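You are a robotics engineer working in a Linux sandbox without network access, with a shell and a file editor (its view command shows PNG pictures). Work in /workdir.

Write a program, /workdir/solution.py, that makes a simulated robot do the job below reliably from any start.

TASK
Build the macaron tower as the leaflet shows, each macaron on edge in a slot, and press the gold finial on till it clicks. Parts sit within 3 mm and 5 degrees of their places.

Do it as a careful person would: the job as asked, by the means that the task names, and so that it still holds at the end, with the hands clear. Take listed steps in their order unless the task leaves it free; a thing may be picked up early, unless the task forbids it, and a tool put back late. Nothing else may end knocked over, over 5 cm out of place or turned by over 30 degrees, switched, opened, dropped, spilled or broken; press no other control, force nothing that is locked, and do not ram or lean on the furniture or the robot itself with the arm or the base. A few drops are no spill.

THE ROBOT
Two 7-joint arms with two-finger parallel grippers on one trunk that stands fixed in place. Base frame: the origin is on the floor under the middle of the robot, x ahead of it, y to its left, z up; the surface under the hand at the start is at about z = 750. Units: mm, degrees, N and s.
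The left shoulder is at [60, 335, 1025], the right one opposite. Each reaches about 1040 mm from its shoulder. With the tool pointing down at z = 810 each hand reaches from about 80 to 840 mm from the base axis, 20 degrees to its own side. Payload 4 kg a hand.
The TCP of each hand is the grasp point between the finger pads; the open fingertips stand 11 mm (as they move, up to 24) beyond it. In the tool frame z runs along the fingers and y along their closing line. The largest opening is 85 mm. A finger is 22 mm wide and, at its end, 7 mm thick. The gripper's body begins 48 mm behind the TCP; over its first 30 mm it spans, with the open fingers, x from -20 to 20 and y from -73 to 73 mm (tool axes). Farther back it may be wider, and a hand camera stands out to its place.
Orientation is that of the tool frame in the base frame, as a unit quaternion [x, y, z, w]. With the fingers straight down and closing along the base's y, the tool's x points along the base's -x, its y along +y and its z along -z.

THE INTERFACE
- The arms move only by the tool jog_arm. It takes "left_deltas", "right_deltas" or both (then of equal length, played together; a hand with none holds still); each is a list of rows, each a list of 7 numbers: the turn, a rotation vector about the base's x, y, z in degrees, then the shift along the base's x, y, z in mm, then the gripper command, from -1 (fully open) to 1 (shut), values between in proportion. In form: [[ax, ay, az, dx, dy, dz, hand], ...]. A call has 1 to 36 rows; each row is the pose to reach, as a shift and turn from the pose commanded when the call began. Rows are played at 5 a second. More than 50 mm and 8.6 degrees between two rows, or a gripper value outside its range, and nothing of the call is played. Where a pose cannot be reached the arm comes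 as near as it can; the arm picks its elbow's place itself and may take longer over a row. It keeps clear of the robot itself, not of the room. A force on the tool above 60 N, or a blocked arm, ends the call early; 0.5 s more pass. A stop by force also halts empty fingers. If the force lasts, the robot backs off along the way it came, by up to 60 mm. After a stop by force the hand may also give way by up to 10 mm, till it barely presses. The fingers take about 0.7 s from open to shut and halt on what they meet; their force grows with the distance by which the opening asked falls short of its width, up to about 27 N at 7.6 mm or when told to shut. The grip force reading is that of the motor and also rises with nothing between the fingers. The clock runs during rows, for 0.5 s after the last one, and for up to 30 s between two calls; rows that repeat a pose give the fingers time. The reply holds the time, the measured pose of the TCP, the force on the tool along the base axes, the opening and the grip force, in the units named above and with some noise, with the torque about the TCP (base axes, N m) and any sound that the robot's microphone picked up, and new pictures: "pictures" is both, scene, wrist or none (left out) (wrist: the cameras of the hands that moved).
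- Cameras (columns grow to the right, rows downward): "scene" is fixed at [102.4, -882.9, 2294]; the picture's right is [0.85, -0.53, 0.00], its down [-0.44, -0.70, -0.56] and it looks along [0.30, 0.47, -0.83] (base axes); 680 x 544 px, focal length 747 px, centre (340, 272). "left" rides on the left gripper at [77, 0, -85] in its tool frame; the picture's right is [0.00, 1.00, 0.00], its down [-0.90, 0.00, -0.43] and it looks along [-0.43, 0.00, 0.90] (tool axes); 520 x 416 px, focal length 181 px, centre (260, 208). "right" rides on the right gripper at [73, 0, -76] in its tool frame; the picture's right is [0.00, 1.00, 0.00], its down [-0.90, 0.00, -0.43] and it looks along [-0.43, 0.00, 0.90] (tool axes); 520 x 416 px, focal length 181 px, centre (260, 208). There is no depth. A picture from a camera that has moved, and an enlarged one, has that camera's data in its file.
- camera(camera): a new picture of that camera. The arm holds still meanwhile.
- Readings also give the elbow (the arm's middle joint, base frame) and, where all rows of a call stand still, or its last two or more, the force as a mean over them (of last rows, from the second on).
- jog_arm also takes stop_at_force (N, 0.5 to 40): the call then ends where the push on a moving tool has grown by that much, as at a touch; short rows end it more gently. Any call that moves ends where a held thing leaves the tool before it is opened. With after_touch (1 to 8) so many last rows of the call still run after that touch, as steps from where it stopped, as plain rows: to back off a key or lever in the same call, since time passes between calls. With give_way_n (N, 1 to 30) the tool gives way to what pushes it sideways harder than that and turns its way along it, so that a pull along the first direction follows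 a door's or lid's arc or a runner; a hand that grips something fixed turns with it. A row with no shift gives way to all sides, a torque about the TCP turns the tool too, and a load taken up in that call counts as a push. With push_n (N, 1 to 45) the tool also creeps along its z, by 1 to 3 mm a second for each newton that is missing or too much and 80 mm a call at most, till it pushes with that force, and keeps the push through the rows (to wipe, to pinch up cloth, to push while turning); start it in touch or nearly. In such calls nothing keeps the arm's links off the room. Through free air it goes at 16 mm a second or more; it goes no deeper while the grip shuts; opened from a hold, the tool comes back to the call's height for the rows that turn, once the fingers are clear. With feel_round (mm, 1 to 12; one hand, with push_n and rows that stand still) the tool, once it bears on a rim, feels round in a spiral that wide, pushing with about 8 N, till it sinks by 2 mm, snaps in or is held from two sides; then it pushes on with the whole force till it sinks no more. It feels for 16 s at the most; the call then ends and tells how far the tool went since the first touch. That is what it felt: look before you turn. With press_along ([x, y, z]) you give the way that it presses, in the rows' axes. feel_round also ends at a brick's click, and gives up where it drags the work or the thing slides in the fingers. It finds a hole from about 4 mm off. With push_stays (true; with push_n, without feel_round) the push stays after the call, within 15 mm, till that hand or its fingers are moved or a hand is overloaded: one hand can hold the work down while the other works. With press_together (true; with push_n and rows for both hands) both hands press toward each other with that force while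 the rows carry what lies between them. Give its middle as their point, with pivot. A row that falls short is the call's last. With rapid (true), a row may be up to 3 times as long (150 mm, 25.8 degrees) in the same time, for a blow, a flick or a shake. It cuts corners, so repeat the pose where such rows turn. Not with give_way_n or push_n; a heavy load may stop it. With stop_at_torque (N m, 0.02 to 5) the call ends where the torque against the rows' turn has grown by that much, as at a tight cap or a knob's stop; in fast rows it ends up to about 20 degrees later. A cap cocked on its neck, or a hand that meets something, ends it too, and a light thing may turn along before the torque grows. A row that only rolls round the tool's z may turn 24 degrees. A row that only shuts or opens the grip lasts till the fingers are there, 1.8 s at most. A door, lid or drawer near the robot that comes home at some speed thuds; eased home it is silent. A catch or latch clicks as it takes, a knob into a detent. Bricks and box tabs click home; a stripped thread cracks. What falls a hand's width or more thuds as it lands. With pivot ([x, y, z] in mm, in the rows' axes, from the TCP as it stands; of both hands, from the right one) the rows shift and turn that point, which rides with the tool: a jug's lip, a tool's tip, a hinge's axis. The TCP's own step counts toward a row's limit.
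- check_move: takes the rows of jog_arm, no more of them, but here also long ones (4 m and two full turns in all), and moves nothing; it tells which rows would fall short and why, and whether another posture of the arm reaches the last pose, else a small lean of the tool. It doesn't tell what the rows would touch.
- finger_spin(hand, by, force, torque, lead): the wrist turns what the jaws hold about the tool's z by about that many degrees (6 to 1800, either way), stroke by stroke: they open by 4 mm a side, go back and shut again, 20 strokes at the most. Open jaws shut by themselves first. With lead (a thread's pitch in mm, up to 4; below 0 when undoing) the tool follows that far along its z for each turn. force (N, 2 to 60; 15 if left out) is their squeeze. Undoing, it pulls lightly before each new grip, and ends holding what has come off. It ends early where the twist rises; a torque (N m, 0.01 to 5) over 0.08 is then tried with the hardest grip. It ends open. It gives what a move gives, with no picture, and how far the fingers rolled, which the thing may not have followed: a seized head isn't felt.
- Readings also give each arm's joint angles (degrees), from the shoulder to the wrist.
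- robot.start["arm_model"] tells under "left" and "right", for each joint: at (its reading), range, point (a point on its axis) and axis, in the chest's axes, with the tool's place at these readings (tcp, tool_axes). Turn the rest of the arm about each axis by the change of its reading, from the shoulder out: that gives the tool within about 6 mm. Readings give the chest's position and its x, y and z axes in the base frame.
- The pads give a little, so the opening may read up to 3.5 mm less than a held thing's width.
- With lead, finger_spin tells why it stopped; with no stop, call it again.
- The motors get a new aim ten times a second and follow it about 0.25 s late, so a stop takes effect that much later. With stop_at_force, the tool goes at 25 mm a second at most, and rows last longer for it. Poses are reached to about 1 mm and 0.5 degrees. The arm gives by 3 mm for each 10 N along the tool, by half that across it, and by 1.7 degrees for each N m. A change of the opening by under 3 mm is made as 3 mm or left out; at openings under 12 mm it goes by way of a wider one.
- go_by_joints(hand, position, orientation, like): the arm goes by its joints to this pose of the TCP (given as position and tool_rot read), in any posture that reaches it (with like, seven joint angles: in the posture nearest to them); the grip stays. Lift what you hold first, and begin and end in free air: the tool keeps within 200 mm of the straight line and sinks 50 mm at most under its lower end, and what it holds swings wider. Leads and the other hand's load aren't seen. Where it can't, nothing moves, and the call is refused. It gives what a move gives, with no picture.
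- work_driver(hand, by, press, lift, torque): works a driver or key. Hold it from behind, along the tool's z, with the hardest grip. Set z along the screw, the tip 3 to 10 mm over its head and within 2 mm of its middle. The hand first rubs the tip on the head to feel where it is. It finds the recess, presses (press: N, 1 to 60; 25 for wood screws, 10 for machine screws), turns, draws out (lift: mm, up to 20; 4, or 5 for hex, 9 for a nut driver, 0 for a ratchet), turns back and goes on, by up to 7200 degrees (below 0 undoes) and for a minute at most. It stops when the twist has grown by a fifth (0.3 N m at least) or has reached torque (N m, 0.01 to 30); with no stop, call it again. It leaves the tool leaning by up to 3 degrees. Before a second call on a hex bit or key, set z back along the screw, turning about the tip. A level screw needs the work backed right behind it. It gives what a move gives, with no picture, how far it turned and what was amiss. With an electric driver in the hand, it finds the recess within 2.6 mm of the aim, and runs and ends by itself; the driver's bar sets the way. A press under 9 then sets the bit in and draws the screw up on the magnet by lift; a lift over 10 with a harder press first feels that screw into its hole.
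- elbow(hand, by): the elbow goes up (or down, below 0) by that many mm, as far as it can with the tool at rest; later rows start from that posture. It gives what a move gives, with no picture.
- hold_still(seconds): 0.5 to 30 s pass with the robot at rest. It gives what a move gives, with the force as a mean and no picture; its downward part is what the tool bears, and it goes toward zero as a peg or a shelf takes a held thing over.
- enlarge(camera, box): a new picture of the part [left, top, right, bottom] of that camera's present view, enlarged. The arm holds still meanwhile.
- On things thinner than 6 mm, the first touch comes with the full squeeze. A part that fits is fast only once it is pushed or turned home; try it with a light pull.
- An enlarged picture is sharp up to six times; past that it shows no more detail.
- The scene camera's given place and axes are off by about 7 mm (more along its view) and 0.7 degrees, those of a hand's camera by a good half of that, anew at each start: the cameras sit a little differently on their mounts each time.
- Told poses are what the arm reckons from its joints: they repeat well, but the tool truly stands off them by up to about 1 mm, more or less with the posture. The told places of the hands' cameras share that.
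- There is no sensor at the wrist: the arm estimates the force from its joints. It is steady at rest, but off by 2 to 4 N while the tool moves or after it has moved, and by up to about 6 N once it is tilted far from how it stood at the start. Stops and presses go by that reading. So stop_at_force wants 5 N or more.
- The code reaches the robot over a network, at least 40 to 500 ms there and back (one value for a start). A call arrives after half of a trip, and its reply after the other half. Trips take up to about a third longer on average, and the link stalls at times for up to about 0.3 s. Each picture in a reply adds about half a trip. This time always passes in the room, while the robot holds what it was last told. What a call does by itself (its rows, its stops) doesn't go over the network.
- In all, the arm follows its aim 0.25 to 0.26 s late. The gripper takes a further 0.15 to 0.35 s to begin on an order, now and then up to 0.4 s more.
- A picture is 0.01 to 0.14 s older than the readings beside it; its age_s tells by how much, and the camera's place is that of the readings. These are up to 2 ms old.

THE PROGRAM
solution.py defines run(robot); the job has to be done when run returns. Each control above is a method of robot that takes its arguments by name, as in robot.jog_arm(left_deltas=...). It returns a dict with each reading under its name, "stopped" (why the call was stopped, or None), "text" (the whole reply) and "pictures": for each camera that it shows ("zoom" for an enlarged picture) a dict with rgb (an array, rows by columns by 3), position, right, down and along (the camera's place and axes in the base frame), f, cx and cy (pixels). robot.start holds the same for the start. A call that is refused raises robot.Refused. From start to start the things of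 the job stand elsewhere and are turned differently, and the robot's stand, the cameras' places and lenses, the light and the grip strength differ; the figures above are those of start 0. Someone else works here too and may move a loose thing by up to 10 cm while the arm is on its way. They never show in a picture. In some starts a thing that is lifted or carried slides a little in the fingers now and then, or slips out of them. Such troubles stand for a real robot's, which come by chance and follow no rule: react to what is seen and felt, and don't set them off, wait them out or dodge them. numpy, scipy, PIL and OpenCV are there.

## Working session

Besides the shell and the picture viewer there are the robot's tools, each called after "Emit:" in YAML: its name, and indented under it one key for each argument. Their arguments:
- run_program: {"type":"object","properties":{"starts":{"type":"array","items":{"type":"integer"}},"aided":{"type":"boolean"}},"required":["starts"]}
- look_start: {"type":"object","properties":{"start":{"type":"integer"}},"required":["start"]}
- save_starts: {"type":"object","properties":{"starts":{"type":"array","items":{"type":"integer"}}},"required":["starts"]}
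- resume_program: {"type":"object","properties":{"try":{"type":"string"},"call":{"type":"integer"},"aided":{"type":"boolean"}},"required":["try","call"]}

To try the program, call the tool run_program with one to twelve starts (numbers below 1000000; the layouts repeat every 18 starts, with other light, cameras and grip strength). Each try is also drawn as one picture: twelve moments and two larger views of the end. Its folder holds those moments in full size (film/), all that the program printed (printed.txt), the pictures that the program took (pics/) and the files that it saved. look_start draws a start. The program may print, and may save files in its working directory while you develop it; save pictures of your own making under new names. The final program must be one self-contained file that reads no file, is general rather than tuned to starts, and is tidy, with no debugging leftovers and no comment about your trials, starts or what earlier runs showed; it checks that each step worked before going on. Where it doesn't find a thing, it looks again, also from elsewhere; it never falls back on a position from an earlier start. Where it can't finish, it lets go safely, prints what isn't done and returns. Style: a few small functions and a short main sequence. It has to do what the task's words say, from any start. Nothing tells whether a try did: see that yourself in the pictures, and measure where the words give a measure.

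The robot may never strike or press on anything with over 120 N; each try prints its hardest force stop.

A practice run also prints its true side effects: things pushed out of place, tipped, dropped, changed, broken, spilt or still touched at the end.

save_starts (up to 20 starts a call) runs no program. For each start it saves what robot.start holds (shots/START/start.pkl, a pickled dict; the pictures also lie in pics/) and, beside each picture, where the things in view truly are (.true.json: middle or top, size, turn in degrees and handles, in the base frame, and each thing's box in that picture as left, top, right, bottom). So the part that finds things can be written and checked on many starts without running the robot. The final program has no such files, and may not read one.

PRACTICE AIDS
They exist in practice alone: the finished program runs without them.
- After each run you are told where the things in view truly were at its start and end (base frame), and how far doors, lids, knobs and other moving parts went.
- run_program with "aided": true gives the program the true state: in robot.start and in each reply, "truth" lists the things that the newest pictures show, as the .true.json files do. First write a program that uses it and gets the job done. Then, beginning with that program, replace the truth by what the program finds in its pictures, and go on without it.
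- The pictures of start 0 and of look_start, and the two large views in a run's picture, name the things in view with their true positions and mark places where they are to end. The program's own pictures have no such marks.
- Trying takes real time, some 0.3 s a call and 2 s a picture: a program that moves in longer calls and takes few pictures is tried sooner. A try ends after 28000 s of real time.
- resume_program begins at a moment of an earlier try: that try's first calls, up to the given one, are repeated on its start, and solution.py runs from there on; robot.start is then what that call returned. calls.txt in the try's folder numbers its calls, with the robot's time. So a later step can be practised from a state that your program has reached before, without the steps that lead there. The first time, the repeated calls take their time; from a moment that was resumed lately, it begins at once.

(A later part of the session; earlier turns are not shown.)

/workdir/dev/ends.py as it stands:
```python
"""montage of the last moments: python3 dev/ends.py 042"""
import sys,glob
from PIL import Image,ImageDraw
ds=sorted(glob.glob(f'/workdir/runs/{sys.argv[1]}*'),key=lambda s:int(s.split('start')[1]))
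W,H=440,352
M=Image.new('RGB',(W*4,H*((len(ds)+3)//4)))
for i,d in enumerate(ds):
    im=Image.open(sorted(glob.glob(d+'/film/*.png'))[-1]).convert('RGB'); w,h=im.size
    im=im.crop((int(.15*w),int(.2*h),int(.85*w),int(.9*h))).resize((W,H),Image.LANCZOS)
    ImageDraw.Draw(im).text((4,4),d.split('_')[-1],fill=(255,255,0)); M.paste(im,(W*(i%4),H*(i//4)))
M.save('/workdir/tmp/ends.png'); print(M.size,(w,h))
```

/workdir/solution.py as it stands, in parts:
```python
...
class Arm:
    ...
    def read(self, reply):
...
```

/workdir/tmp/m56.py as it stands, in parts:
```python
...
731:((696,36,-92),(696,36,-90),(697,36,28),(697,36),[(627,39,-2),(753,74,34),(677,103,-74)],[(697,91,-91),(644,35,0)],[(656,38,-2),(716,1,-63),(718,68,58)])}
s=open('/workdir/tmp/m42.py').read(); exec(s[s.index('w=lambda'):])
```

Emit:
run_program:
  starts: [972,973,974,975,976,977,978,979,980,981,982,983]

```text
start 972: the program ran to its end; ended at 1060 s after 851 calls; force stops 0; side effects: none; picture: runs/080_start972/film.png
truly, at the start (base frame, mm): tower base middle [640.0, -13.0, 773.0], turned -80.0 degrees; tower column middle [435.0, 233.0, 776.0], turned -134.0 degrees; large tier middle [768.0, 252.0, 768.0], turned -90.0 degrees; tower column middle [521.0, -397.0, 776.0], turned -154.0 degrees; small tier middle [753.0, -338.0, 768.0], turned -76.0 degrees; purple macaron middle [559.0, 274.0, 780.0], turned 3.0 degrees; purple macaron middle [483.0, -258.0, 780.0], turned 11.0 degrees; purple macaron middle [639.0, 162.0, 780.0], turned 3.0 degrees; purple macaron middle [545.0, -187.0, 780.0], turned 11.0 degrees; purple macaron middle [565.0, 158.0, 780.0], turned 3.0 degrees; teal macaron middle [556.0, -244.0, 780.0], turned 11.0 degrees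; teal macaron middle [562.0, 216.0, 780.0], turned 3.0 degrees; teal macaron middle [633.0, 278.0, 780.0], turned 3.0 degrees; teal macaron middle [494.0, -315.0, 780.0], turned 11.0 degrees; white macaron middle [473.0, -201.0, 780.0], turned 11.0 degrees; white macaron middle [636.0, 220.0, 780.0], turned 3.0 degrees
truly, at the end (base frame, mm): tower base middle [554.0, -3.0, 773.0], turned -82.0 degrees; large tier middle [554.0, -4.0, 842.0], turned -171.0 degrees; small tier middle [555.0, -3.0, 906.0], turned -83.0 degrees; purple macaron middle [543.0, -72.0, 784.0], turned 81.0 degrees; purple macaron middle [484.0, -14.0, 784.0], turned 8.0 degrees; purple macaron middle [616.0, -36.0, 784.0], turned -29.0 degrees; teal macaron middle [562.0, -56.0, 848.0], turned 99.0 degrees; teal macaron middle [500.0, -11.0, 848.0], turned 8.0 degrees; white macaron middle [569.0, 33.0, 912.0], turned 67.0 degrees; white macaron middle [580.0, -36.0, 912.0], turned -52.0 degrees; white macaron middle [516.0, -8.0, 912.0], turned 8.0 degrees; tower finial middle [555.0, -3.0, 941.0], turned -63.0 degrees; macaron rack middle [520.0, -251.0, 763.0], turned -79.0 degrees; macaron rack middle [599.0, 218.0, 763.0], turned -87.0 degrees
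Trying again: the base is no longer where it was.
The tower is built.

start 973: the program ran to its end; ended at 1118 s after 834 calls; force stops 0; side effects: none; picture: runs/080_start973/film.png
truly, at the start (base frame, mm): tower base middle [510.0, -61.0, 773.0], turned -98.0 degrees; tower column middle [471.0, 127.0, 776.0], turned -66.0 degrees; large tier middle [834.0, 288.0, 768.0], turned 123.0 degrees; tower column middle [409.0, -442.0, 776.0], turned 105.0 degrees; small tier middle [745.0, -240.0, 768.0], turned 100.0 degrees; purple macaron middle [551.0, 210.0, 780.0], turned 9.0 degrees; purple macaron middle [481.0, -307.0, 780.0], turned 20.0 degrees; purple macaron middle [641.0, 107.0, 780.0], turned 9.0 degrees; purple macaron middle [531.0, -227.0, 780.0], turned 20.0 degrees; purple macaron middle [568.0, 95.0, 780.0], turned 9.0 degrees; teal macaron middle [550.0, -281.0, 780.0], turned 20.0 degrees; teal macaron middle [560.0, 153.0, 780.0], turned 9.0 degrees; teal macaron middle [624.0, 221.0, 780.0], turned 9.0 degrees; teal macaron middle [501.0, -361.0, 780.0], turned 20.0 degrees; white macaron middle [461.0, -252.0, 780.0], turned 20.0 degrees; white macaron middle [633.0, 164.0, 780.0], turned 9.0 degrees
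truly, at the end (base frame, mm): tower base middle [578.0, -78.0, 773.0], turned -96.0 degrees; tower column middle [580.0, -78.0, 874.0], turned -117.0 degrees; large tier middle [579.0, -78.0, 842.0], turned 84.0 degrees; small tier middle [580.0, -78.0, 906.0], turned 145.0 degrees; purple macaron middle [508.0, -70.0, 784.0], turned -6.0 degrees; purple macaron middle [550.0, -143.0, 784.0], turned 66.0 degrees; purple macaron middle [629.0, -124.0, 784.0], turned -42.0 degrees; teal macaron middle [574.0, -132.0, 848.0], turned 84.0 degrees; teal macaron middle [525.0, -73.0, 848.0], turned -6.0 degrees; teal macaron middle [634.0, -83.0, 848.0], turned -5.0 degrees; white macaron middle [604.0, -44.0, 912.0], turned 55.0 degrees; white macaron middle [597.0, -113.0, 912.0], turned -65.0 degrees; white macaron middle [540.0, -75.0, 912.0], turned -5.0 degrees; tower finial middle [580.0, -78.0, 941.0], turned -84.0 degrees; macaron rack middle [516.0, -294.0, 763.0], turned -70.0 degrees; macaron rack middle [596.0, 158.0, 763.0], turned -81.0 degrees
Trying again: the base is no longer where it was.
The tower is built.

start 974: the program ran to its end; ended at 1155 s after 831 calls; force stops 0; side effects: none; picture: runs/080_start974/film.png
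truly, at the start (base frame, mm): tower base middle [690.0, 49.0, 773.0], turned -176.0 degrees; tower column middle [523.0, 388.0, 776.0], turned 75.0 degrees; large tier middle [833.0, 389.0, 768.0], turned 18.0 degrees; tower column middle [402.0, -264.0, 776.0], turned -7.0 degrees; small tier middle [854.0, -261.0, 768.0], turned 154.0 degrees; purple macaron middle [553.0, 318.0, 780.0], turned 0.0 degrees; purple macaron middle [557.0, -190.0, 780.0], turned -33.0 degrees; purple macaron middle [627.0, 202.0, 780.0], turned 0.0 degrees; purple macaron middle [650.0, -181.0, 780.0], turned -33.0 degrees; purple macaron middle [553.0, 202.0, 780.0], turned 0.0 degrees; teal macaron middle [619.0, -229.0, 780.0], turned -33.0 degrees; teal macaron middle [553.0, 260.0, 780.0], turned 0.0 degrees; teal macaron middle [627.0, 318.0, 780.0], turned 0.0 degrees; teal macaron middle [525.0, -238.0, 780.0], turned -33.0 degrees; white macaron middle [588.0, -141.0, 780.0], turned -33.0 degrees; white macaron middle [627.0, 260.0, 780.0], turned 0.0 degrees
truly, at the end (base frame, mm): tower base middle [690.0, 49.0, 773.0], turned -176.0 degrees; tower column middle [690.0, 49.0, 810.0], turned -18.0 degrees; large tier middle [690.0, 50.0, 842.0], turned -14.0 degrees; tower column middle [690.0, 50.0, 874.0], turned -104.0 degrees; small tier middle [691.0, 50.0, 906.0], turned 135.0 degrees; purple macaron middle [685.0, 118.0, 784.0], turned -86.0 degrees; purple macaron middle [652.0, -11.0, 784.0], turned 58.0 degrees; purple macaron middle [622.0, 66.0, 784.0], turned -15.0 degrees; purple macaron middle [755.0, 74.0, 784.0], turned 22.0 degrees; purple macaron middle [734.0, -4.0, 784.0], turned -50.0 degrees; teal macaron middle [704.0, 103.0, 848.0], turned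 76.0 degrees; teal macaron middle [639.0, 62.0, 848.0], turned -14.0 degrees; teal macaron middle [743.0, 37.0, 848.0], turned -14.0 degrees; teal macaron middle [677.0, -4.0, 848.0], turned 76.0 degrees; white macaron middle [719.0, 77.0, 912.0], turned 46.0 degrees; white macaron middle [701.0, 12.0, 912.0], turned -75.0 degrees
The tower is built.

start 975: the program ran to its end; ended at 1188 s after 856 calls; force stops 0; side effects: none; picture: runs/080_start975/film.png
truly, at the start (base frame, mm): tower base middle [625.0, -61.0, 773.0], turned 93.0 degrees; tower column middle [508.0, 101.0, 776.0], turned 44.0 degrees; large tier middle [876.0, 292.0, 768.0], turned -11.0 degrees; tower column middle [502.0, -448.0, 776.0], turned -142.0 degrees; small tier middle [684.0, -271.0, 768.0], turned 75.0 degrees; purple macaron middle [598.0, 213.0, 780.0], turned -3.0 degrees; purple macaron middle [456.0, -290.0, 780.0], turned 4.0 degrees; purple macaron middle [667.0, 93.0, 780.0], turned -3.0 degrees; purple macaron middle [526.0, -227.0, 780.0], turned 4.0 degrees; purple macaron middle [593.0, 97.0, 780.0], turned -3.0 degrees; teal macaron middle [530.0, -285.0, 780.0], turned 4.0 degrees; teal macaron middle [595.0, 155.0, 780.0], turned -3.0 degrees; teal macaron middle [672.0, 209.0, 780.0], turned -3.0 degrees; teal macaron middle [461.0, -348.0, 780.0], turned 4.0 degrees; white macaron middle [452.0, -232.0, 780.0], turned 4.0 degrees; white macaron middle [669.0, 151.0, 780.0], turned -3.0 degrees
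truly, at the end (base frame, mm): tower base middle [625.0, -61.0, 773.0], turned 93.0 degrees; large tier middle [625.0, -61.0, 842.0], turned -123.0 degrees; tower column middle [625.0, -61.0, 810.0], turned -167.0 degrees; small tier middle [625.0, -60.0, 906.0], turned 116.0 degrees; purple macaron middle [565.0, -23.0, 784.0], turned -32.0 degrees; purple macaron middle [651.0, -125.0, 784.0], turned -69.0 degrees; purple macaron middle [570.0, -105.0, 784.0], turned 39.0 degrees; teal macaron middle [595.0, -106.0, 848.0], turned 57.0 degrees; teal macaron middle [669.0, -90.0, 848.0], turned -34.0 degrees; teal macaron middle [581.0, -33.0, 848.0], turned -33.0 degrees; white macaron middle [660.0, -43.0, 912.0], turned 25.0 degrees; white macaron middle [591.0, -37.0, 912.0], turned -34.0 degrees; white macaron middle [622.0, -99.0, 912.0], turned 86.0 degrees; tower finial middle [625.0, -60.0, 941.0], turned -11.0 degrees; macaron rack middle [493.0, -287.0, 763.0], turned -86.0 degrees
The tower is built.

start 976: the program ran to its end; ended at 1379 s after 889 calls; force stops 0; side effects: none; picture: runs/080_start976/film.png
truly, at the start (base frame, mm): tower base middle [574.0, -3.0, 773.0], turned -100.0 degrees; tower column middle [739.0, 282.0, 776.0], turned -176.0 degrees; large tier middle [815.0, 93.0, 768.0], turned -79.0 degrees; tower column middle [676.0, -419.0, 776.0], turned 96.0 degrees; small tier middle [798.0, -327.0, 768.0], turned -75.0 degrees; purple macaron middle [594.0, 298.0, 780.0], turned -7.0 degrees; purple macaron middle [566.0, -221.0, 780.0], turned -2.0 degrees; purple macaron middle [653.0, 174.0, 780.0], turned -7.0 degrees; purple macaron middle [642.0, -165.0, 780.0], turned -2.0 degrees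; purple macaron middle [580.0, 183.0, 780.0], turned -7.0 degrees; teal macaron middle [640.0, -223.0, 780.0], turned -2.0 degrees; teal macaron middle [587.0, 241.0, 780.0], turned -7.0 degrees; teal macaron middle [668.0, 289.0, 780.0], turned -7.0 degrees; teal macaron middle [564.0, -278.0, 780.0], turned -2.0 degrees; white macaron middle [568.0, -163.0, 780.0], turned -2.0 degrees; white macaron middle [660.0, 231.0, 780.0], turned -7.0 degrees
truly, at the end (base frame, mm): tower base middle [574.0, -3.0, 773.0], turned -100.0 degrees; large tier middle [575.0, -3.0, 842.0], turned -100.0 degrees; small tier middle [576.0, -3.0, 906.0], turned 20.0 degrees; purple macaron middle [566.0, 66.0, 784.0], turned -83.0 degrees; purple macaron middle [622.0, -54.0, 784.0], turned -45.0 degrees; purple macaron middle [638.0, 28.0, 784.0], turned 26.0 degrees; purple macaron middle [541.0, -65.0, 784.0], turned 62.0 degrees; purple macaron middle [504.0, 10.0, 784.0], turned -10.0 degrees; teal macaron middle [566.0, -56.0, 848.0], turned 80.0 degrees; teal macaron middle [585.0, 49.0, 848.0], turned -100.0 degrees; teal macaron middle [521.0, 6.0, 848.0], turned -11.0 degrees; white macaron middle [537.0, 3.0, 912.0], turned -10.0 degrees; white macaron middle [590.0, -42.0, 912.0], turned -70.0 degrees; white macaron middle [603.0, 28.0, 912.0], turned 50.0 degrees; tower finial middle [576.0, -3.0, 941.0], turned -138.0 degrees; macaron rack middle [603.0, -223.0, 763.0], turned -93.0 degrees
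The tower is built.

start 977: the program ran to its end; ended at 879 s after 804 calls; force stops 0; side effects: none; picture: runs/080_start977/film.png
truly, at the start (base frame, mm): tower base middle [649.0, 0.0, 773.0], turned -86.0 degrees; tower column middle [478.0, 115.0, 776.0], turned 92.0 degrees; large tier middle [807.0, 357.0, 768.0], turned 156.0 degrees; tower column middle [727.0, -179.0, 776.0], turned -166.0 degrees; small tier middle [774.0, -359.0, 768.0], turned 1.0 degrees; purple macaron middle [569.0, 290.0, 780.0], turned -10.0 degrees; purple macaron middle [464.0, -243.0, 780.0], turned 18.0 degrees; purple macaron middle [621.0, 163.0, 780.0], turned -10.0 degrees; purple macaron middle [516.0, -165.0, 780.0], turned 18.0 degrees; purple macaron middle [548.0, 176.0, 780.0], turned -10.0 degrees; teal macaron middle [534.0, -221.0, 780.0], turned 18.0 degrees; teal macaron middle [558.0, 233.0, 780.0], turned -10.0 degrees; teal macaron middle [642.0, 277.0, 780.0], turned -10.0 degrees; teal macaron middle [481.0, -298.0, 780.0], turned 18.0 degrees; white macaron middle [446.0, -188.0, 780.0], turned 18.0 degrees; white macaron middle [631.0, 220.0, 780.0], turned -10.0 degrees
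truly, at the end (base frame, mm): tower base middle [649.0, 0.0, 773.0], turned -86.0 degrees; tower column middle [650.0, 0.0, 874.0], turned 34.0 degrees; large tier middle [649.0, 0.0, 842.0], turned 94.0 degrees; small tier middle [650.0, 0.0, 906.0], turned 33.0 degrees; purple macaron middle [632.0, -66.0, 784.0], turned 76.0 degrees; purple macaron middle [707.0, -37.0, 784.0], turned -32.0 degrees; purple macaron middle [579.0, -3.0, 784.0], turned 4.0 degrees; teal macaron middle [653.0, -53.0, 848.0], turned 94.0 degrees; teal macaron middle [597.0, -5.0, 848.0], turned 4.0 degrees; teal macaron middle [702.0, 4.0, 848.0], turned 4.0 degrees; white macaron middle [667.0, 35.0, 912.0], turned 63.0 degrees; white macaron middle [671.0, -33.0, 912.0], turned -57.0 degrees; white macaron middle [611.0, -2.0, 912.0], turned 3.0 degrees; tower finial middle [650.0, 0.0, 941.0], turned -93.0 degrees; macaron rack middle [499.0, -232.0, 763.0], turned -72.0 degrees; macaron rack middle [595.0, 226.0, 763.0], turned -100.0 degrees
The tower is built.

start 978: the program ran to its end; ended at 1556 s after 1187 calls; force stops 0; side effects: none; picture: runs/080_start978/film.png
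truly, at the start (base frame, mm): tower base middle [654.0, 44.0, 773.0], turned -91.0 degrees; tower column middle [480.0, 49.0, 776.0], turned -98.0 degrees; large tier middle [778.0, 384.0, 768.0], turned 99.0 degrees; tower column middle [386.0, -331.0, 776.0], turned -59.0 degrees; small tier middle [740.0, -155.0, 768.0], turned -94.0 degrees; purple macaron middle [480.0, 328.0, 780.0], turned -18.0 degrees; purple macaron middle [499.0, -172.0, 780.0], turned -4.0 degrees; purple macaron middle [514.0, 195.0, 780.0], turned -18.0 degrees; purple macaron middle [577.0, -119.0, 780.0], turned -4.0 degrees; purple macaron middle [444.0, 218.0, 780.0], turned -18.0 degrees; teal macaron middle [573.0, -177.0, 780.0], turned -4.0 degrees; teal macaron middle [462.0, 273.0, 780.0], turned -18.0 degrees; teal macaron middle [550.0, 305.0, 780.0], turned -18.0 degrees; teal macaron middle [495.0, -230.0, 780.0], turned -4.0 degrees; white macaron middle [503.0, -114.0, 780.0], turned -4.0 degrees; white macaron middle [532.0, 250.0, 780.0], turned -18.0 degrees
truly, at the end (base frame, mm): tower base middle [654.0, 44.0, 773.0], turned -91.0 degrees; tower column middle [655.0, 45.0, 874.0], turned -8.0 degrees; large tier middle [654.0, 44.0, 842.0], turned 88.0 degrees; small tier middle [655.0, 45.0, 906.0], turned -88.0 degrees; purple macaron middle [632.0, -21.0, 784.0], turned 71.0 degrees; purple macaron middle [583.0, 46.0, 784.0], turned -1.0 degrees; purple macaron middle [709.0, 2.0, 784.0], turned -37.0 degrees; teal macaron middle [653.0, -11.0, 848.0], turned 88.0 degrees; teal macaron middle [707.0, 43.0, 848.0], turned -2.0 degrees; teal macaron middle [601.0, 46.0, 848.0], turned -2.0 degrees; white macaron middle [616.0, 43.0, 912.0], turned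 2.0 degrees; white macaron middle [677.0, 10.0, 912.0], turned -58.0 degrees; white macaron middle [673.0, 79.0, 912.0], turned 62.0 degrees; tower finial middle [655.0, 45.0, 941.0], turned -7.0 degrees; macaron rack middle [497.0, 262.0, 763.0], turned -108.0 degrees; macaron rack middle [536.0, -174.0, 763.0], turned -94.0 degrees
Trying again: the column slipped out of the fingers.
Trying again: the column slipped out of the fingers.
Trying again: the column slipped out of the fingers.
The tower is built.

start 979: the program ran to its end; ended at 976 s after 849 calls; force stops 0; side effects: none; picture: runs/080_start979/film.png
truly, at the start (base frame, mm): tower base middle [612.0, -49.0, 773.0], turned -89.0 degrees; tower column middle [528.0, 335.0, 776.0], turned -113.0 degrees; large tier middle [801.0, 275.0, 768.0], turned -24.0 degrees; tower column middle [698.0, -550.0, 776.0], turned 13.0 degrees; small tier middle [828.0, -391.0, 768.0], turned -135.0 degrees; purple macaron middle [532.0, 230.0, 780.0], turned -10.0 degrees; purple macaron middle [451.0, -298.0, 780.0], turned 34.0 degrees; purple macaron middle [584.0, 103.0, 780.0], turned -10.0 degrees; purple macaron middle [480.0, -208.0, 780.0], turned 34.0 degrees; purple macaron middle [512.0, 116.0, 780.0], turned -10.0 degrees; teal macaron middle [513.0, -256.0, 780.0], turned 34.0 degrees; teal macaron middle [522.0, 173.0, 780.0], turned -10.0 degrees; teal macaron middle [605.0, 217.0, 780.0], turned -10.0 degrees; teal macaron middle [484.0, -346.0, 780.0], turned 34.0 degrees; white macaron middle [419.0, -250.0, 780.0], turned 34.0 degrees; white macaron middle [595.0, 160.0, 780.0], turned -10.0 degrees
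truly, at the end (base frame, mm): tower base middle [612.0, -49.0, 773.0], turned -89.0 degrees; large tier middle [613.0, -48.0, 842.0], turned -90.0 degrees; small tier middle [614.0, -48.0, 906.0], turned -89.0 degrees; purple macaron middle [591.0, 16.0, 784.0], turned -71.0 degrees; purple macaron middle [667.0, -7.0, 784.0], turned 37.0 degrees; purple macaron middle [543.0, -50.0, 784.0], turned 1.0 degrees; purple macaron middle [592.0, -114.0, 784.0], turned 72.0 degrees; purple macaron middle [669.0, -88.0, 784.0], turned -35.0 degrees; teal macaron middle [613.0, -102.0, 848.0], turned 89.0 degrees; teal macaron middle [560.0, -49.0, 848.0], turned 0.0 degrees; teal macaron middle [614.0, 5.0, 848.0], turned -90.0 degrees; teal macaron middle [668.0, -48.0, 848.0], turned 0.0 degrees; white macaron middle [575.0, -49.0, 912.0], turned 1.0 degrees; white macaron middle [636.0, -83.0, 912.0], turned -60.0 degrees; white macaron middle [634.0, -12.0, 912.0], turned 61.0 degrees; tower finial middle [614.0, -48.0, 941.0], turned 102.0 degrees
The tower is built.

start 980: the program ran to its end; ended at 1056 s after 925 calls; force stops 0; side effects: none; picture: runs/080_start980/film.png
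truly, at the start (base frame, mm): tower base middle [701.0, 37.0, 773.0], turned 82.0 degrees; tower column middle [410.0, 263.0, 776.0], turned -82.0 degrees; large tier middle [586.0, 476.0, 768.0], turned 12.0 degrees; tower column middle [592.0, -204.0, 776.0], turned -41.0 degrees; small tier middle [884.0, -275.0, 768.0], turned 98.0 degrees; purple macaron middle [536.0, 310.0, 780.0], turned 13.0 degrees; purple macaron middle [453.0, -69.0, 780.0], turned 9.0 degrees; purple macaron middle [635.0, 214.0, 780.0], turned 13.0 degrees; purple macaron middle [517.0, 0.0, 780.0], turned 9.0 degrees; purple macaron middle [563.0, 197.0, 780.0], turned 13.0 degrees; teal macaron middle [526.0, -58.0, 780.0], turned 9.0 degrees; teal macaron middle [550.0, 254.0, 780.0], turned 13.0 degrees; teal macaron middle [608.0, 327.0, 780.0], turned 13.0 degrees; teal macaron middle [462.0, -127.0, 780.0], turned 9.0 degrees; white macaron middle [444.0, -12.0, 780.0], turned 9.0 degrees; white macaron middle [622.0, 271.0, 780.0], turned 13.0 degrees
truly, at the end (base frame, mm): tower base middle [701.0, 37.0, 773.0], turned 82.0 degrees; tower column middle [701.0, 36.0, 810.0], turned 16.0 degrees; large tier middle [701.0, 37.0, 842.0], turned -61.0 degrees; tower column middle [702.0, 37.0, 874.0], turned -75.0 degrees; small tier middle [702.0, 37.0, 906.0], turned 178.0 degrees; purple macaron middle [652.0, 85.0, 784.0], turned -44.0 degrees; purple macaron middle [732.0, 100.0, 784.0], turned 63.0 degrees; purple macaron middle [712.0, -31.0, 784.0], turned 100.0 degrees; purple macaron middle [640.0, 5.0, 784.0], turned 27.0 degrees; purple macaron middle [769.0, 26.0, 784.0], turned -8.0 degrees; teal macaron middle [748.0, 62.0, 848.0], turned 27.0 degrees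; teal macaron middle [727.0, -9.0, 848.0], turned -61.0 degrees; teal macaron middle [676.0, 83.0, 848.0], turned -61.0 degrees; teal macaron middle [655.0, 12.0, 848.0], turned 29.0 degrees; white macaron middle [735.0, 16.0, 912.0], turned -32.0 degrees; white macaron middle [704.0, 78.0, 912.0], turned -92.0 degrees
Trying again: the fingers missed the large tier.
The tower is built.

start 981: the program ran to its end; ended at 937 s after 855 calls; force stops 0; side effects: none; picture: runs/080_start981/film.png
truly, at the start (base frame, mm): tower base middle [595.0, -15.0, 773.0], turned 88.0 degrees; tower column middle [687.0, 387.0, 776.0], turned -25.0 degrees; large tier middle [865.0, 342.0, 768.0], turned -82.0 degrees; tower column middle [489.0, -381.0, 776.0], turned 93.0 degrees; small tier middle [769.0, -319.0, 768.0], turned 5.0 degrees; purple macaron middle [572.0, 286.0, 780.0], turned 4.0 degrees; purple macaron middle [527.0, -257.0, 780.0], turned -5.0 degrees; purple macaron middle [653.0, 175.0, 780.0], turned 4.0 degrees; purple macaron middle [606.0, -207.0, 780.0], turned -5.0 degrees; purple macaron middle [579.0, 170.0, 780.0], turned 4.0 degrees; teal macaron middle [601.0, -264.0, 780.0], turned -5.0 degrees; teal macaron middle [576.0, 228.0, 780.0], turned 4.0 degrees; teal macaron middle [646.0, 291.0, 780.0], turned 4.0 degrees; teal macaron middle [522.0, -315.0, 780.0], turned -5.0 degrees; white macaron middle [533.0, -200.0, 780.0], turned -5.0 degrees; white macaron middle [649.0, 233.0, 780.0], turned 4.0 degrees
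truly, at the end (base frame, mm): tower base middle [595.0, -15.0, 773.0], turned 88.0 degrees; large tier middle [595.0, -16.0, 842.0], turned -145.0 degrees; small tier middle [595.0, -15.0, 906.0], turned 65.0 degrees; purple macaron middle [619.0, 50.0, 784.0], turned -111.0 degrees; purple macaron middle [537.0, -53.0, 784.0], turned 33.0 degrees; purple macaron middle [666.0, -19.0, 784.0], turned -2.0 degrees; purple macaron middle [615.0, -83.0, 784.0], turned 105.0 degrees; purple macaron middle [540.0, 28.0, 784.0], turned -37.0 degrees; teal macaron middle [551.0, -46.0, 848.0], turned 33.0 degrees; teal macaron middle [625.0, -60.0, 848.0], turned -55.0 degrees; teal macaron middle [565.0, 27.0, 848.0], turned -55.0 degrees; teal macaron middle [641.0, 15.0, 848.0], turned 34.0 degrees; white macaron middle [632.0, -33.0, 912.0], turned -25.0 degrees; white macaron middle [591.0, 23.0, 912.0], turned -85.0 degrees; white macaron middle [561.0, -38.0, 912.0], turned 35.0 degrees; tower finial middle [595.0, -15.0, 941.0], turned 95.0 degrees
The tower is built.

start 982: the program ran to its end; ended at 1042 s after 907 calls; force stops 0; side effects: none; picture: runs/080_start982/film.png
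truly, at the start (base frame, mm): tower base middle [722.0, 45.0, 773.0], turned -94.0 degrees; tower column middle [639.0, 414.0, 776.0], turned 11.0 degrees; large tier middle [834.0, 386.0, 768.0], turned -86.0 degrees; tower column middle [592.0, -365.0, 776.0], turned -100.0 degrees; small tier middle [850.0, -330.0, 768.0], turned -143.0 degrees; purple macaron middle [554.0, 308.0, 780.0], turned 15.0 degrees; purple macaron middle [554.0, -213.0, 780.0], turned -3.0 degrees; purple macaron middle [655.0, 215.0, 780.0], turned 15.0 degrees; purple macaron middle [630.0, -159.0, 780.0], turned -3.0 degrees; purple macaron middle [584.0, 196.0, 780.0], turned 15.0 degrees; teal macaron middle [628.0, -217.0, 780.0], turned -3.0 degrees; teal macaron middle [569.0, 252.0, 780.0], turned 15.0 degrees; teal macaron middle [625.0, 327.0, 780.0], turned 15.0 degrees; teal macaron middle [551.0, -271.0, 780.0], turned -3.0 degrees; white macaron middle [556.0, -155.0, 780.0], turned -3.0 degrees; white macaron middle [640.0, 271.0, 780.0], turned 15.0 degrees
truly, at the end (base frame, mm): tower base middle [722.0, 45.0, 773.0], turned -94.0 degrees; large tier middle [722.0, 45.0, 842.0], turned -93.0 degrees; small tier middle [722.0, 45.0, 906.0], turned -95.0 degrees; purple macaron middle [653.0, 50.0, 784.0], turned -3.0 degrees; purple macaron middle [695.0, -21.0, 784.0], turned 68.0 degrees; purple macaron middle [776.0, 0.0, 784.0], turned -39.0 degrees; purple macaron middle [782.0, 83.0, 784.0], turned 33.0 degrees; purple macaron middle [704.0, 114.0, 784.0], turned -76.0 degrees; teal macaron middle [666.0, 47.0, 848.0], turned -3.0 degrees; teal macaron middle [725.0, 100.0, 848.0], turned 87.0 degrees; teal macaron middle [776.0, 42.0, 848.0], turned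 -2.0 degrees; teal macaron middle [720.0, -8.0, 848.0], turned 87.0 degrees; white macaron middle [745.0, 79.0, 912.0], turned 55.0 degrees; white macaron middle [738.0, 9.0, 912.0], turned -64.0 degrees; white macaron middle [681.0, 49.0, 912.0], turned -5.0 degrees; tower finial middle [722.0, 45.0, 941.0], turned 97.0 degrees
The tower is built.

start 983: the program ran to its end; ended at 1244 s after 860 calls; force stops 0; side effects: none; picture: runs/080_start983/film.png
truly, at the start (base frame, mm): tower base middle [696.0, 36.0, 773.0], turned -92.0 degrees; tower column middle [815.0, 423.0, 776.0], turned -82.0 degrees; large tier middle [857.0, 292.0, 768.0], turned -89.0 degrees; tower column middle [666.0, -437.0, 776.0], turned 85.0 degrees; small tier middle [867.0, -319.0, 768.0], turned 2.0 degrees; purple macaron middle [644.0, 343.0, 780.0], turned -10.0 degrees; purple macaron middle [653.0, -180.0, 780.0], turned 0.0 degrees; purple macaron middle [697.0, 216.0, 780.0], turned -10.0 degrees; purple macaron middle [727.0, -122.0, 780.0], turned 0.0 degrees; purple macaron middle [624.0, 229.0, 780.0], turned -10.0 degrees; teal macaron middle [727.0, -180.0, 780.0], turned 0.0 degrees; teal macaron middle [634.0, 286.0, 780.0], turned -10.0 degrees; teal macaron middle [717.0, 331.0, 780.0], turned -10.0 degrees; teal macaron middle [653.0, -238.0, 780.0], turned 0.0 degrees; white macaron middle [653.0, -122.0, 780.0], turned 0.0 degrees; white macaron middle [707.0, 273.0, 780.0], turned -10.0 degrees
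truly, at the end (base frame, mm): tower base middle [696.0, 36.0, 773.0], turned -92.0 degrees; large tier middle [696.0, 35.0, 842.0], turned -92.0 degrees; small tier middle [697.0, 35.0, 906.0], turned 28.0 degrees; purple macaron middle [626.0, 38.0, 784.0], turned -1.0 degrees; purple macaron middle [754.0, 76.0, 784.0], turned 33.0 degrees; purple macaron middle [750.0, -7.0, 784.0], turned -38.0 degrees; purple macaron middle [672.0, -28.0, 784.0], turned 70.0 degrees; purple macaron middle [677.0, 102.0, 784.0], turned -74.0 degrees; teal macaron middle [695.0, -20.0, 848.0], turned 88.0 degrees; teal macaron middle [698.0, 91.0, 848.0], turned -92.0 degrees; teal macaron middle [641.0, 37.0, 848.0], turned -2.0 degrees; white macaron middle [656.0, 37.0, 912.0], turned -2.0 degrees; white macaron middle [715.0, 0.0, 912.0], turned -61.0 degrees; white macaron middle [717.0, 68.0, 912.0], turned 58.0 degrees; tower finial middle [697.0, 35.0, 941.0], turned 13.0 degrees
The tower is built.
```

```bash
cd /workdir && python3 dev/ends.py 080; cat tmp/m42.py | tail -14
```

```text
(1760, 1056) (640, 400)
109:((510,-61,-98),(511,-61,-8),(511,-61,142),(511,-61),[(571,-29,28),(480,-125,65),(439,-52,-7),(560,-107,-44),(498,7,-80)],[(503,-116,82),(456,-54,-7),(518,-9,-98),(564,-69,-8)],[(536,-28,52),(526,-97,-68),(471,-55,-8)]),
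110:((690,49,-176),(690,48,-15),(690,48,138),None,[(735,-5,-51),(653,-9,58),(623,66,-14),(754,75,21),(685,118,-87)],[(704,102,75),(639,61,-15),(741,35,-15),(678,-3,75)],[(717,78,47),(702,11,-72)]),
111:((625,-61,93),(625,-61,-122),(626,-62,117),(626,-62),[(565,-24,-33),(693,-57,3),(650,-125,-69),(570,-107,40),(642,5,-105)],[(654,-17,58),(581,-33,-32),(671,-89,-33),(597,-106,58)],[(660,-44,27),(594,-41,-33),(624,-101,87)])}
w=lambda a,m:(a+m/2)%m-m/2
for s,(B,L,S,F,P,T,W) in R.items():
    d=[];a=[];db=[]
    front=min((B[2]-90+72*k for k in range(5)),key=lambda t:np.cos(np.radians(t)))
    for pl,ms,n,r in((B,P,5,70),(L,T,4,54),(S,W,3,40)):
        for x,y,t in ms:
            for store,c,y0 in((d,pl,pl[2]-90),(db,B,front)):
                k=round(w(np.degrees(np.arctan2(y-pl[1],x-pl[0]))-y0,360)/(360/n)); an=y0+k*360/n
                store.append(np.hypot(x-c[0]-r*np.cos(np.radians(an)),y-c[1]-r*np.sin(np.radians(an))))
            a.append(abs(w(t-an,180)))
    print(s,'macaron vs own slot %.1f  vs base %.1f  turn %.0f'%(max(d),max(db),max(a)),'| tiers off axis',[round(np.hypot(p[0]-B[0],p[1]-B[1]),1) for p in(L,S)],'turn',w(L[2]-90-front,90),w(S[2]-90-front,120))
```

View /workdir/tmp/ends.png

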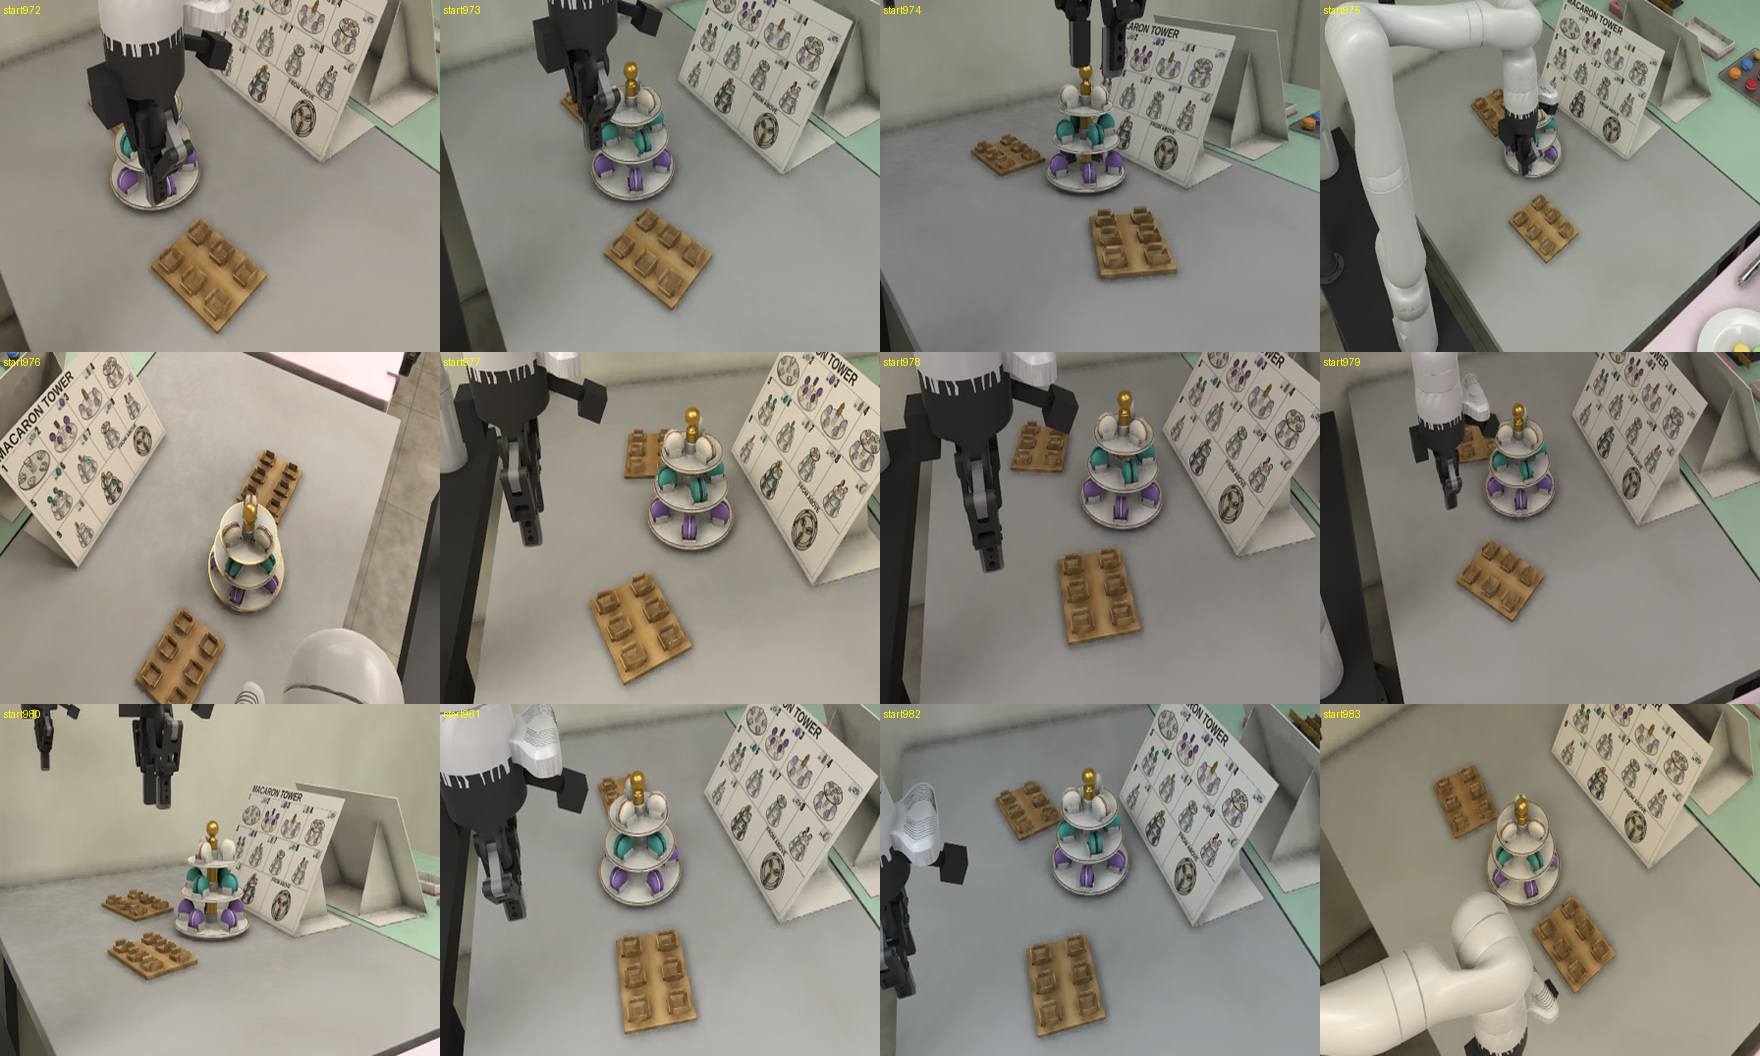

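```bash
cd /workdir && cat > tmp/m80.py <<'E'
import numpy as np
R={972:((554,-3,-82),(554,-4,-171),(555,-3,-83),0,[(543,-72,81),(484,-14,8),(616,-36,-29)],[(562,-56,99),(500,-11,8)],[(569,33,67),(580,-36,-52),(516,-8,8)]),
973:((578,-78,-96),(579,-78,84),(580,-78,145),0,[(508,-70,-6),(550,-143,66),(629,-124,-42)],[(574,-132,84),(525,-73,-6),(634,-83,-5)],[(604,-44,55),(597,-113,-65),(540,-75,-5)]),
974:((690,49,-176),(690,50,-14),(691,50,135),0,[(685,118,-86),(652,-11,58),(622,66,-15),(755,74,22),(734,-4,-50)],[(704,103,76),(639,62,-14),(743,37,-14),(677,-4,76)],[(719,77,46),(701,12,-75)]),
975:((625,-61,93),(625,-61,-123),(625,-60,116),0,[(565,-23,-32),(651,-125,-69),(570,-105,39)],[(595,-106,57),(669,-90,-34),(581,-33,-33)],[(660,-43,25),(591,-37,-34),(622,-99,86)]),
976:((574,-3,-100),(575,-3,-100),(576,-3,20),0,[(566,66,-83),(622,-54,-45),(638,28,26),(541,-65,62),(504,10,-10)],[(566,-56,80),(585,49,-100),(521,6,-11)],[(537,3,-10),(590,-42,-70),(603,28,50)]),
977:((649,0,-86),(649,0,94),(650,0,33),0,[(632,-66,76),(707,-37,-32),(579,-3,4)],[(653,-53,94),(597,-5,4),(702,4,4)],[(667,35,63),(671,-33,-57),(611,-2,3)]),
978:((654,44,-91),(654,44,88),(655,45,-88),0,[(632,-21,71),(583,46,-1),(709,2,-37)],[(653,-11,88),(707,43,-2),(601,46,-2)],[(616,43,2),(677,10,-58),(673,79,62)]),
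979:((612,-49,-89),(613,-48,-90),(614,-48,-89),0,[(591,16,-71),(667,-7,37),(543,-50,1),(592,-114,72),(669,-88,-35)],[(613,-102,89),(560,-49,0),(614,5,-90),(668,-48,0)],[(575,-49,1),(636,-83,-60),(634,-12,61)]),
980:((701,37,82),(701,37,-61),(702,37,178),0,[(652,85,-44),(732,100,63),(712,-31,100),(640,5,27),(769,26,-8)],[(748,62,27),(727,-9,-61),(676,83,-61),(655,12,29)],[(735,16,-32),(704,78,-92)]),
981:((595,-15,88),(595,-16,-145),(595,-15,65),0,[(619,50,-111),(537,-53,33),(666,-19,-2),(615,-83,105),(540,28,-37)],[(551,-46,33),(625,-60,-55),(565,27,-55),(641,15,34)],[(632,-33,-25),(591,23,-85),(561,-38,35)]),
982:((722,45,-94),(722,45,-93),(722,45,-95),0,[(653,50,-3),(695,-21,68),(776,0,-39),(782,83,33),(704,114,-76)],[(666,47,-3),(725,100,87),(776,42,-2),(720,-8,87)],[(745,79,55),(738,9,-64),(681,49,-5)]),
983:((696,36,-92),(696,35,-92),(697,35,28),0,[(626,38,-1),(754,76,33),(750,-7,-38),(672,-28,70),(677,102,-74)],[(695,-20,88),(698,91,-92),(641,37,-2)],[(656,37,-2),(715,0,-61),(717,68,58)])}
s=open('/workdir/tmp/m42.py').read(); exec(s[s.index('w=lambda'):])
E
python3 tmp/m80.py; cmp solution.py tmp/final_v32.py && echo same
```

```text
972 macaron vs own slot 1.8  vs base 2.0  turn 1 | tiers off axis [np.float64(1.0), np.float64(1.0)] turn 1.0 -1.0
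973 macaron vs own slot 1.6  vs base 3.1  turn 1 | tiers off axis [np.float64(1.0), np.float64(2.0)] turn 0.0 1.0
974 macaron vs own slot 1.8  vs base 1.9  turn 1 | tiers off axis [np.float64(1.0), np.float64(1.4)] turn 0.0 -1.0
975 macaron vs own slot 1.9  vs base 2.3  turn 2 | tiers off axis [np.float64(0.0), np.float64(1.0)] turn 0.0 -1.0
976 macaron vs own slot 1.8  vs base 3.3  turn 1 | tiers off axis [np.float64(1.0), np.float64(2.0)] turn 0.0 0.0
977 macaron vs own slot 2.2  vs base 2.2  turn 1 | tiers off axis [np.float64(0.0), np.float64(1.0)] turn 0.0 -1.0
978 macaron vs own slot 1.5  vs base 3.7  turn 3 | tiers off axis [np.float64(0.0), np.float64(1.4)] turn -1.0 3.0
979 macaron vs own slot 2.1  vs base 3.4  turn 2 | tiers off axis [np.float64(1.4), np.float64(2.2)] turn -1.0 0.0
980 macaron vs own slot 1.8  vs base 1.9  turn 1 | tiers off axis [np.float64(0.0), np.float64(1.0)] turn 1.0 0.0
981 macaron vs own slot 1.9  vs base 2.8  turn 1 | tiers off axis [np.float64(1.0), np.float64(0.0)] turn 1.0 1.0
982 macaron vs own slot 2.2  vs base 2.8  turn 2 | tiers off axis [np.float64(0.0), np.float64(0.0)] turn 1.0 -1.0
983 macaron vs own slot 2.0  vs base 2.2  turn 1 | tiers off axis [np.float64(1.0), np.float64(1.4)] turn 0.0 0.0
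same
```

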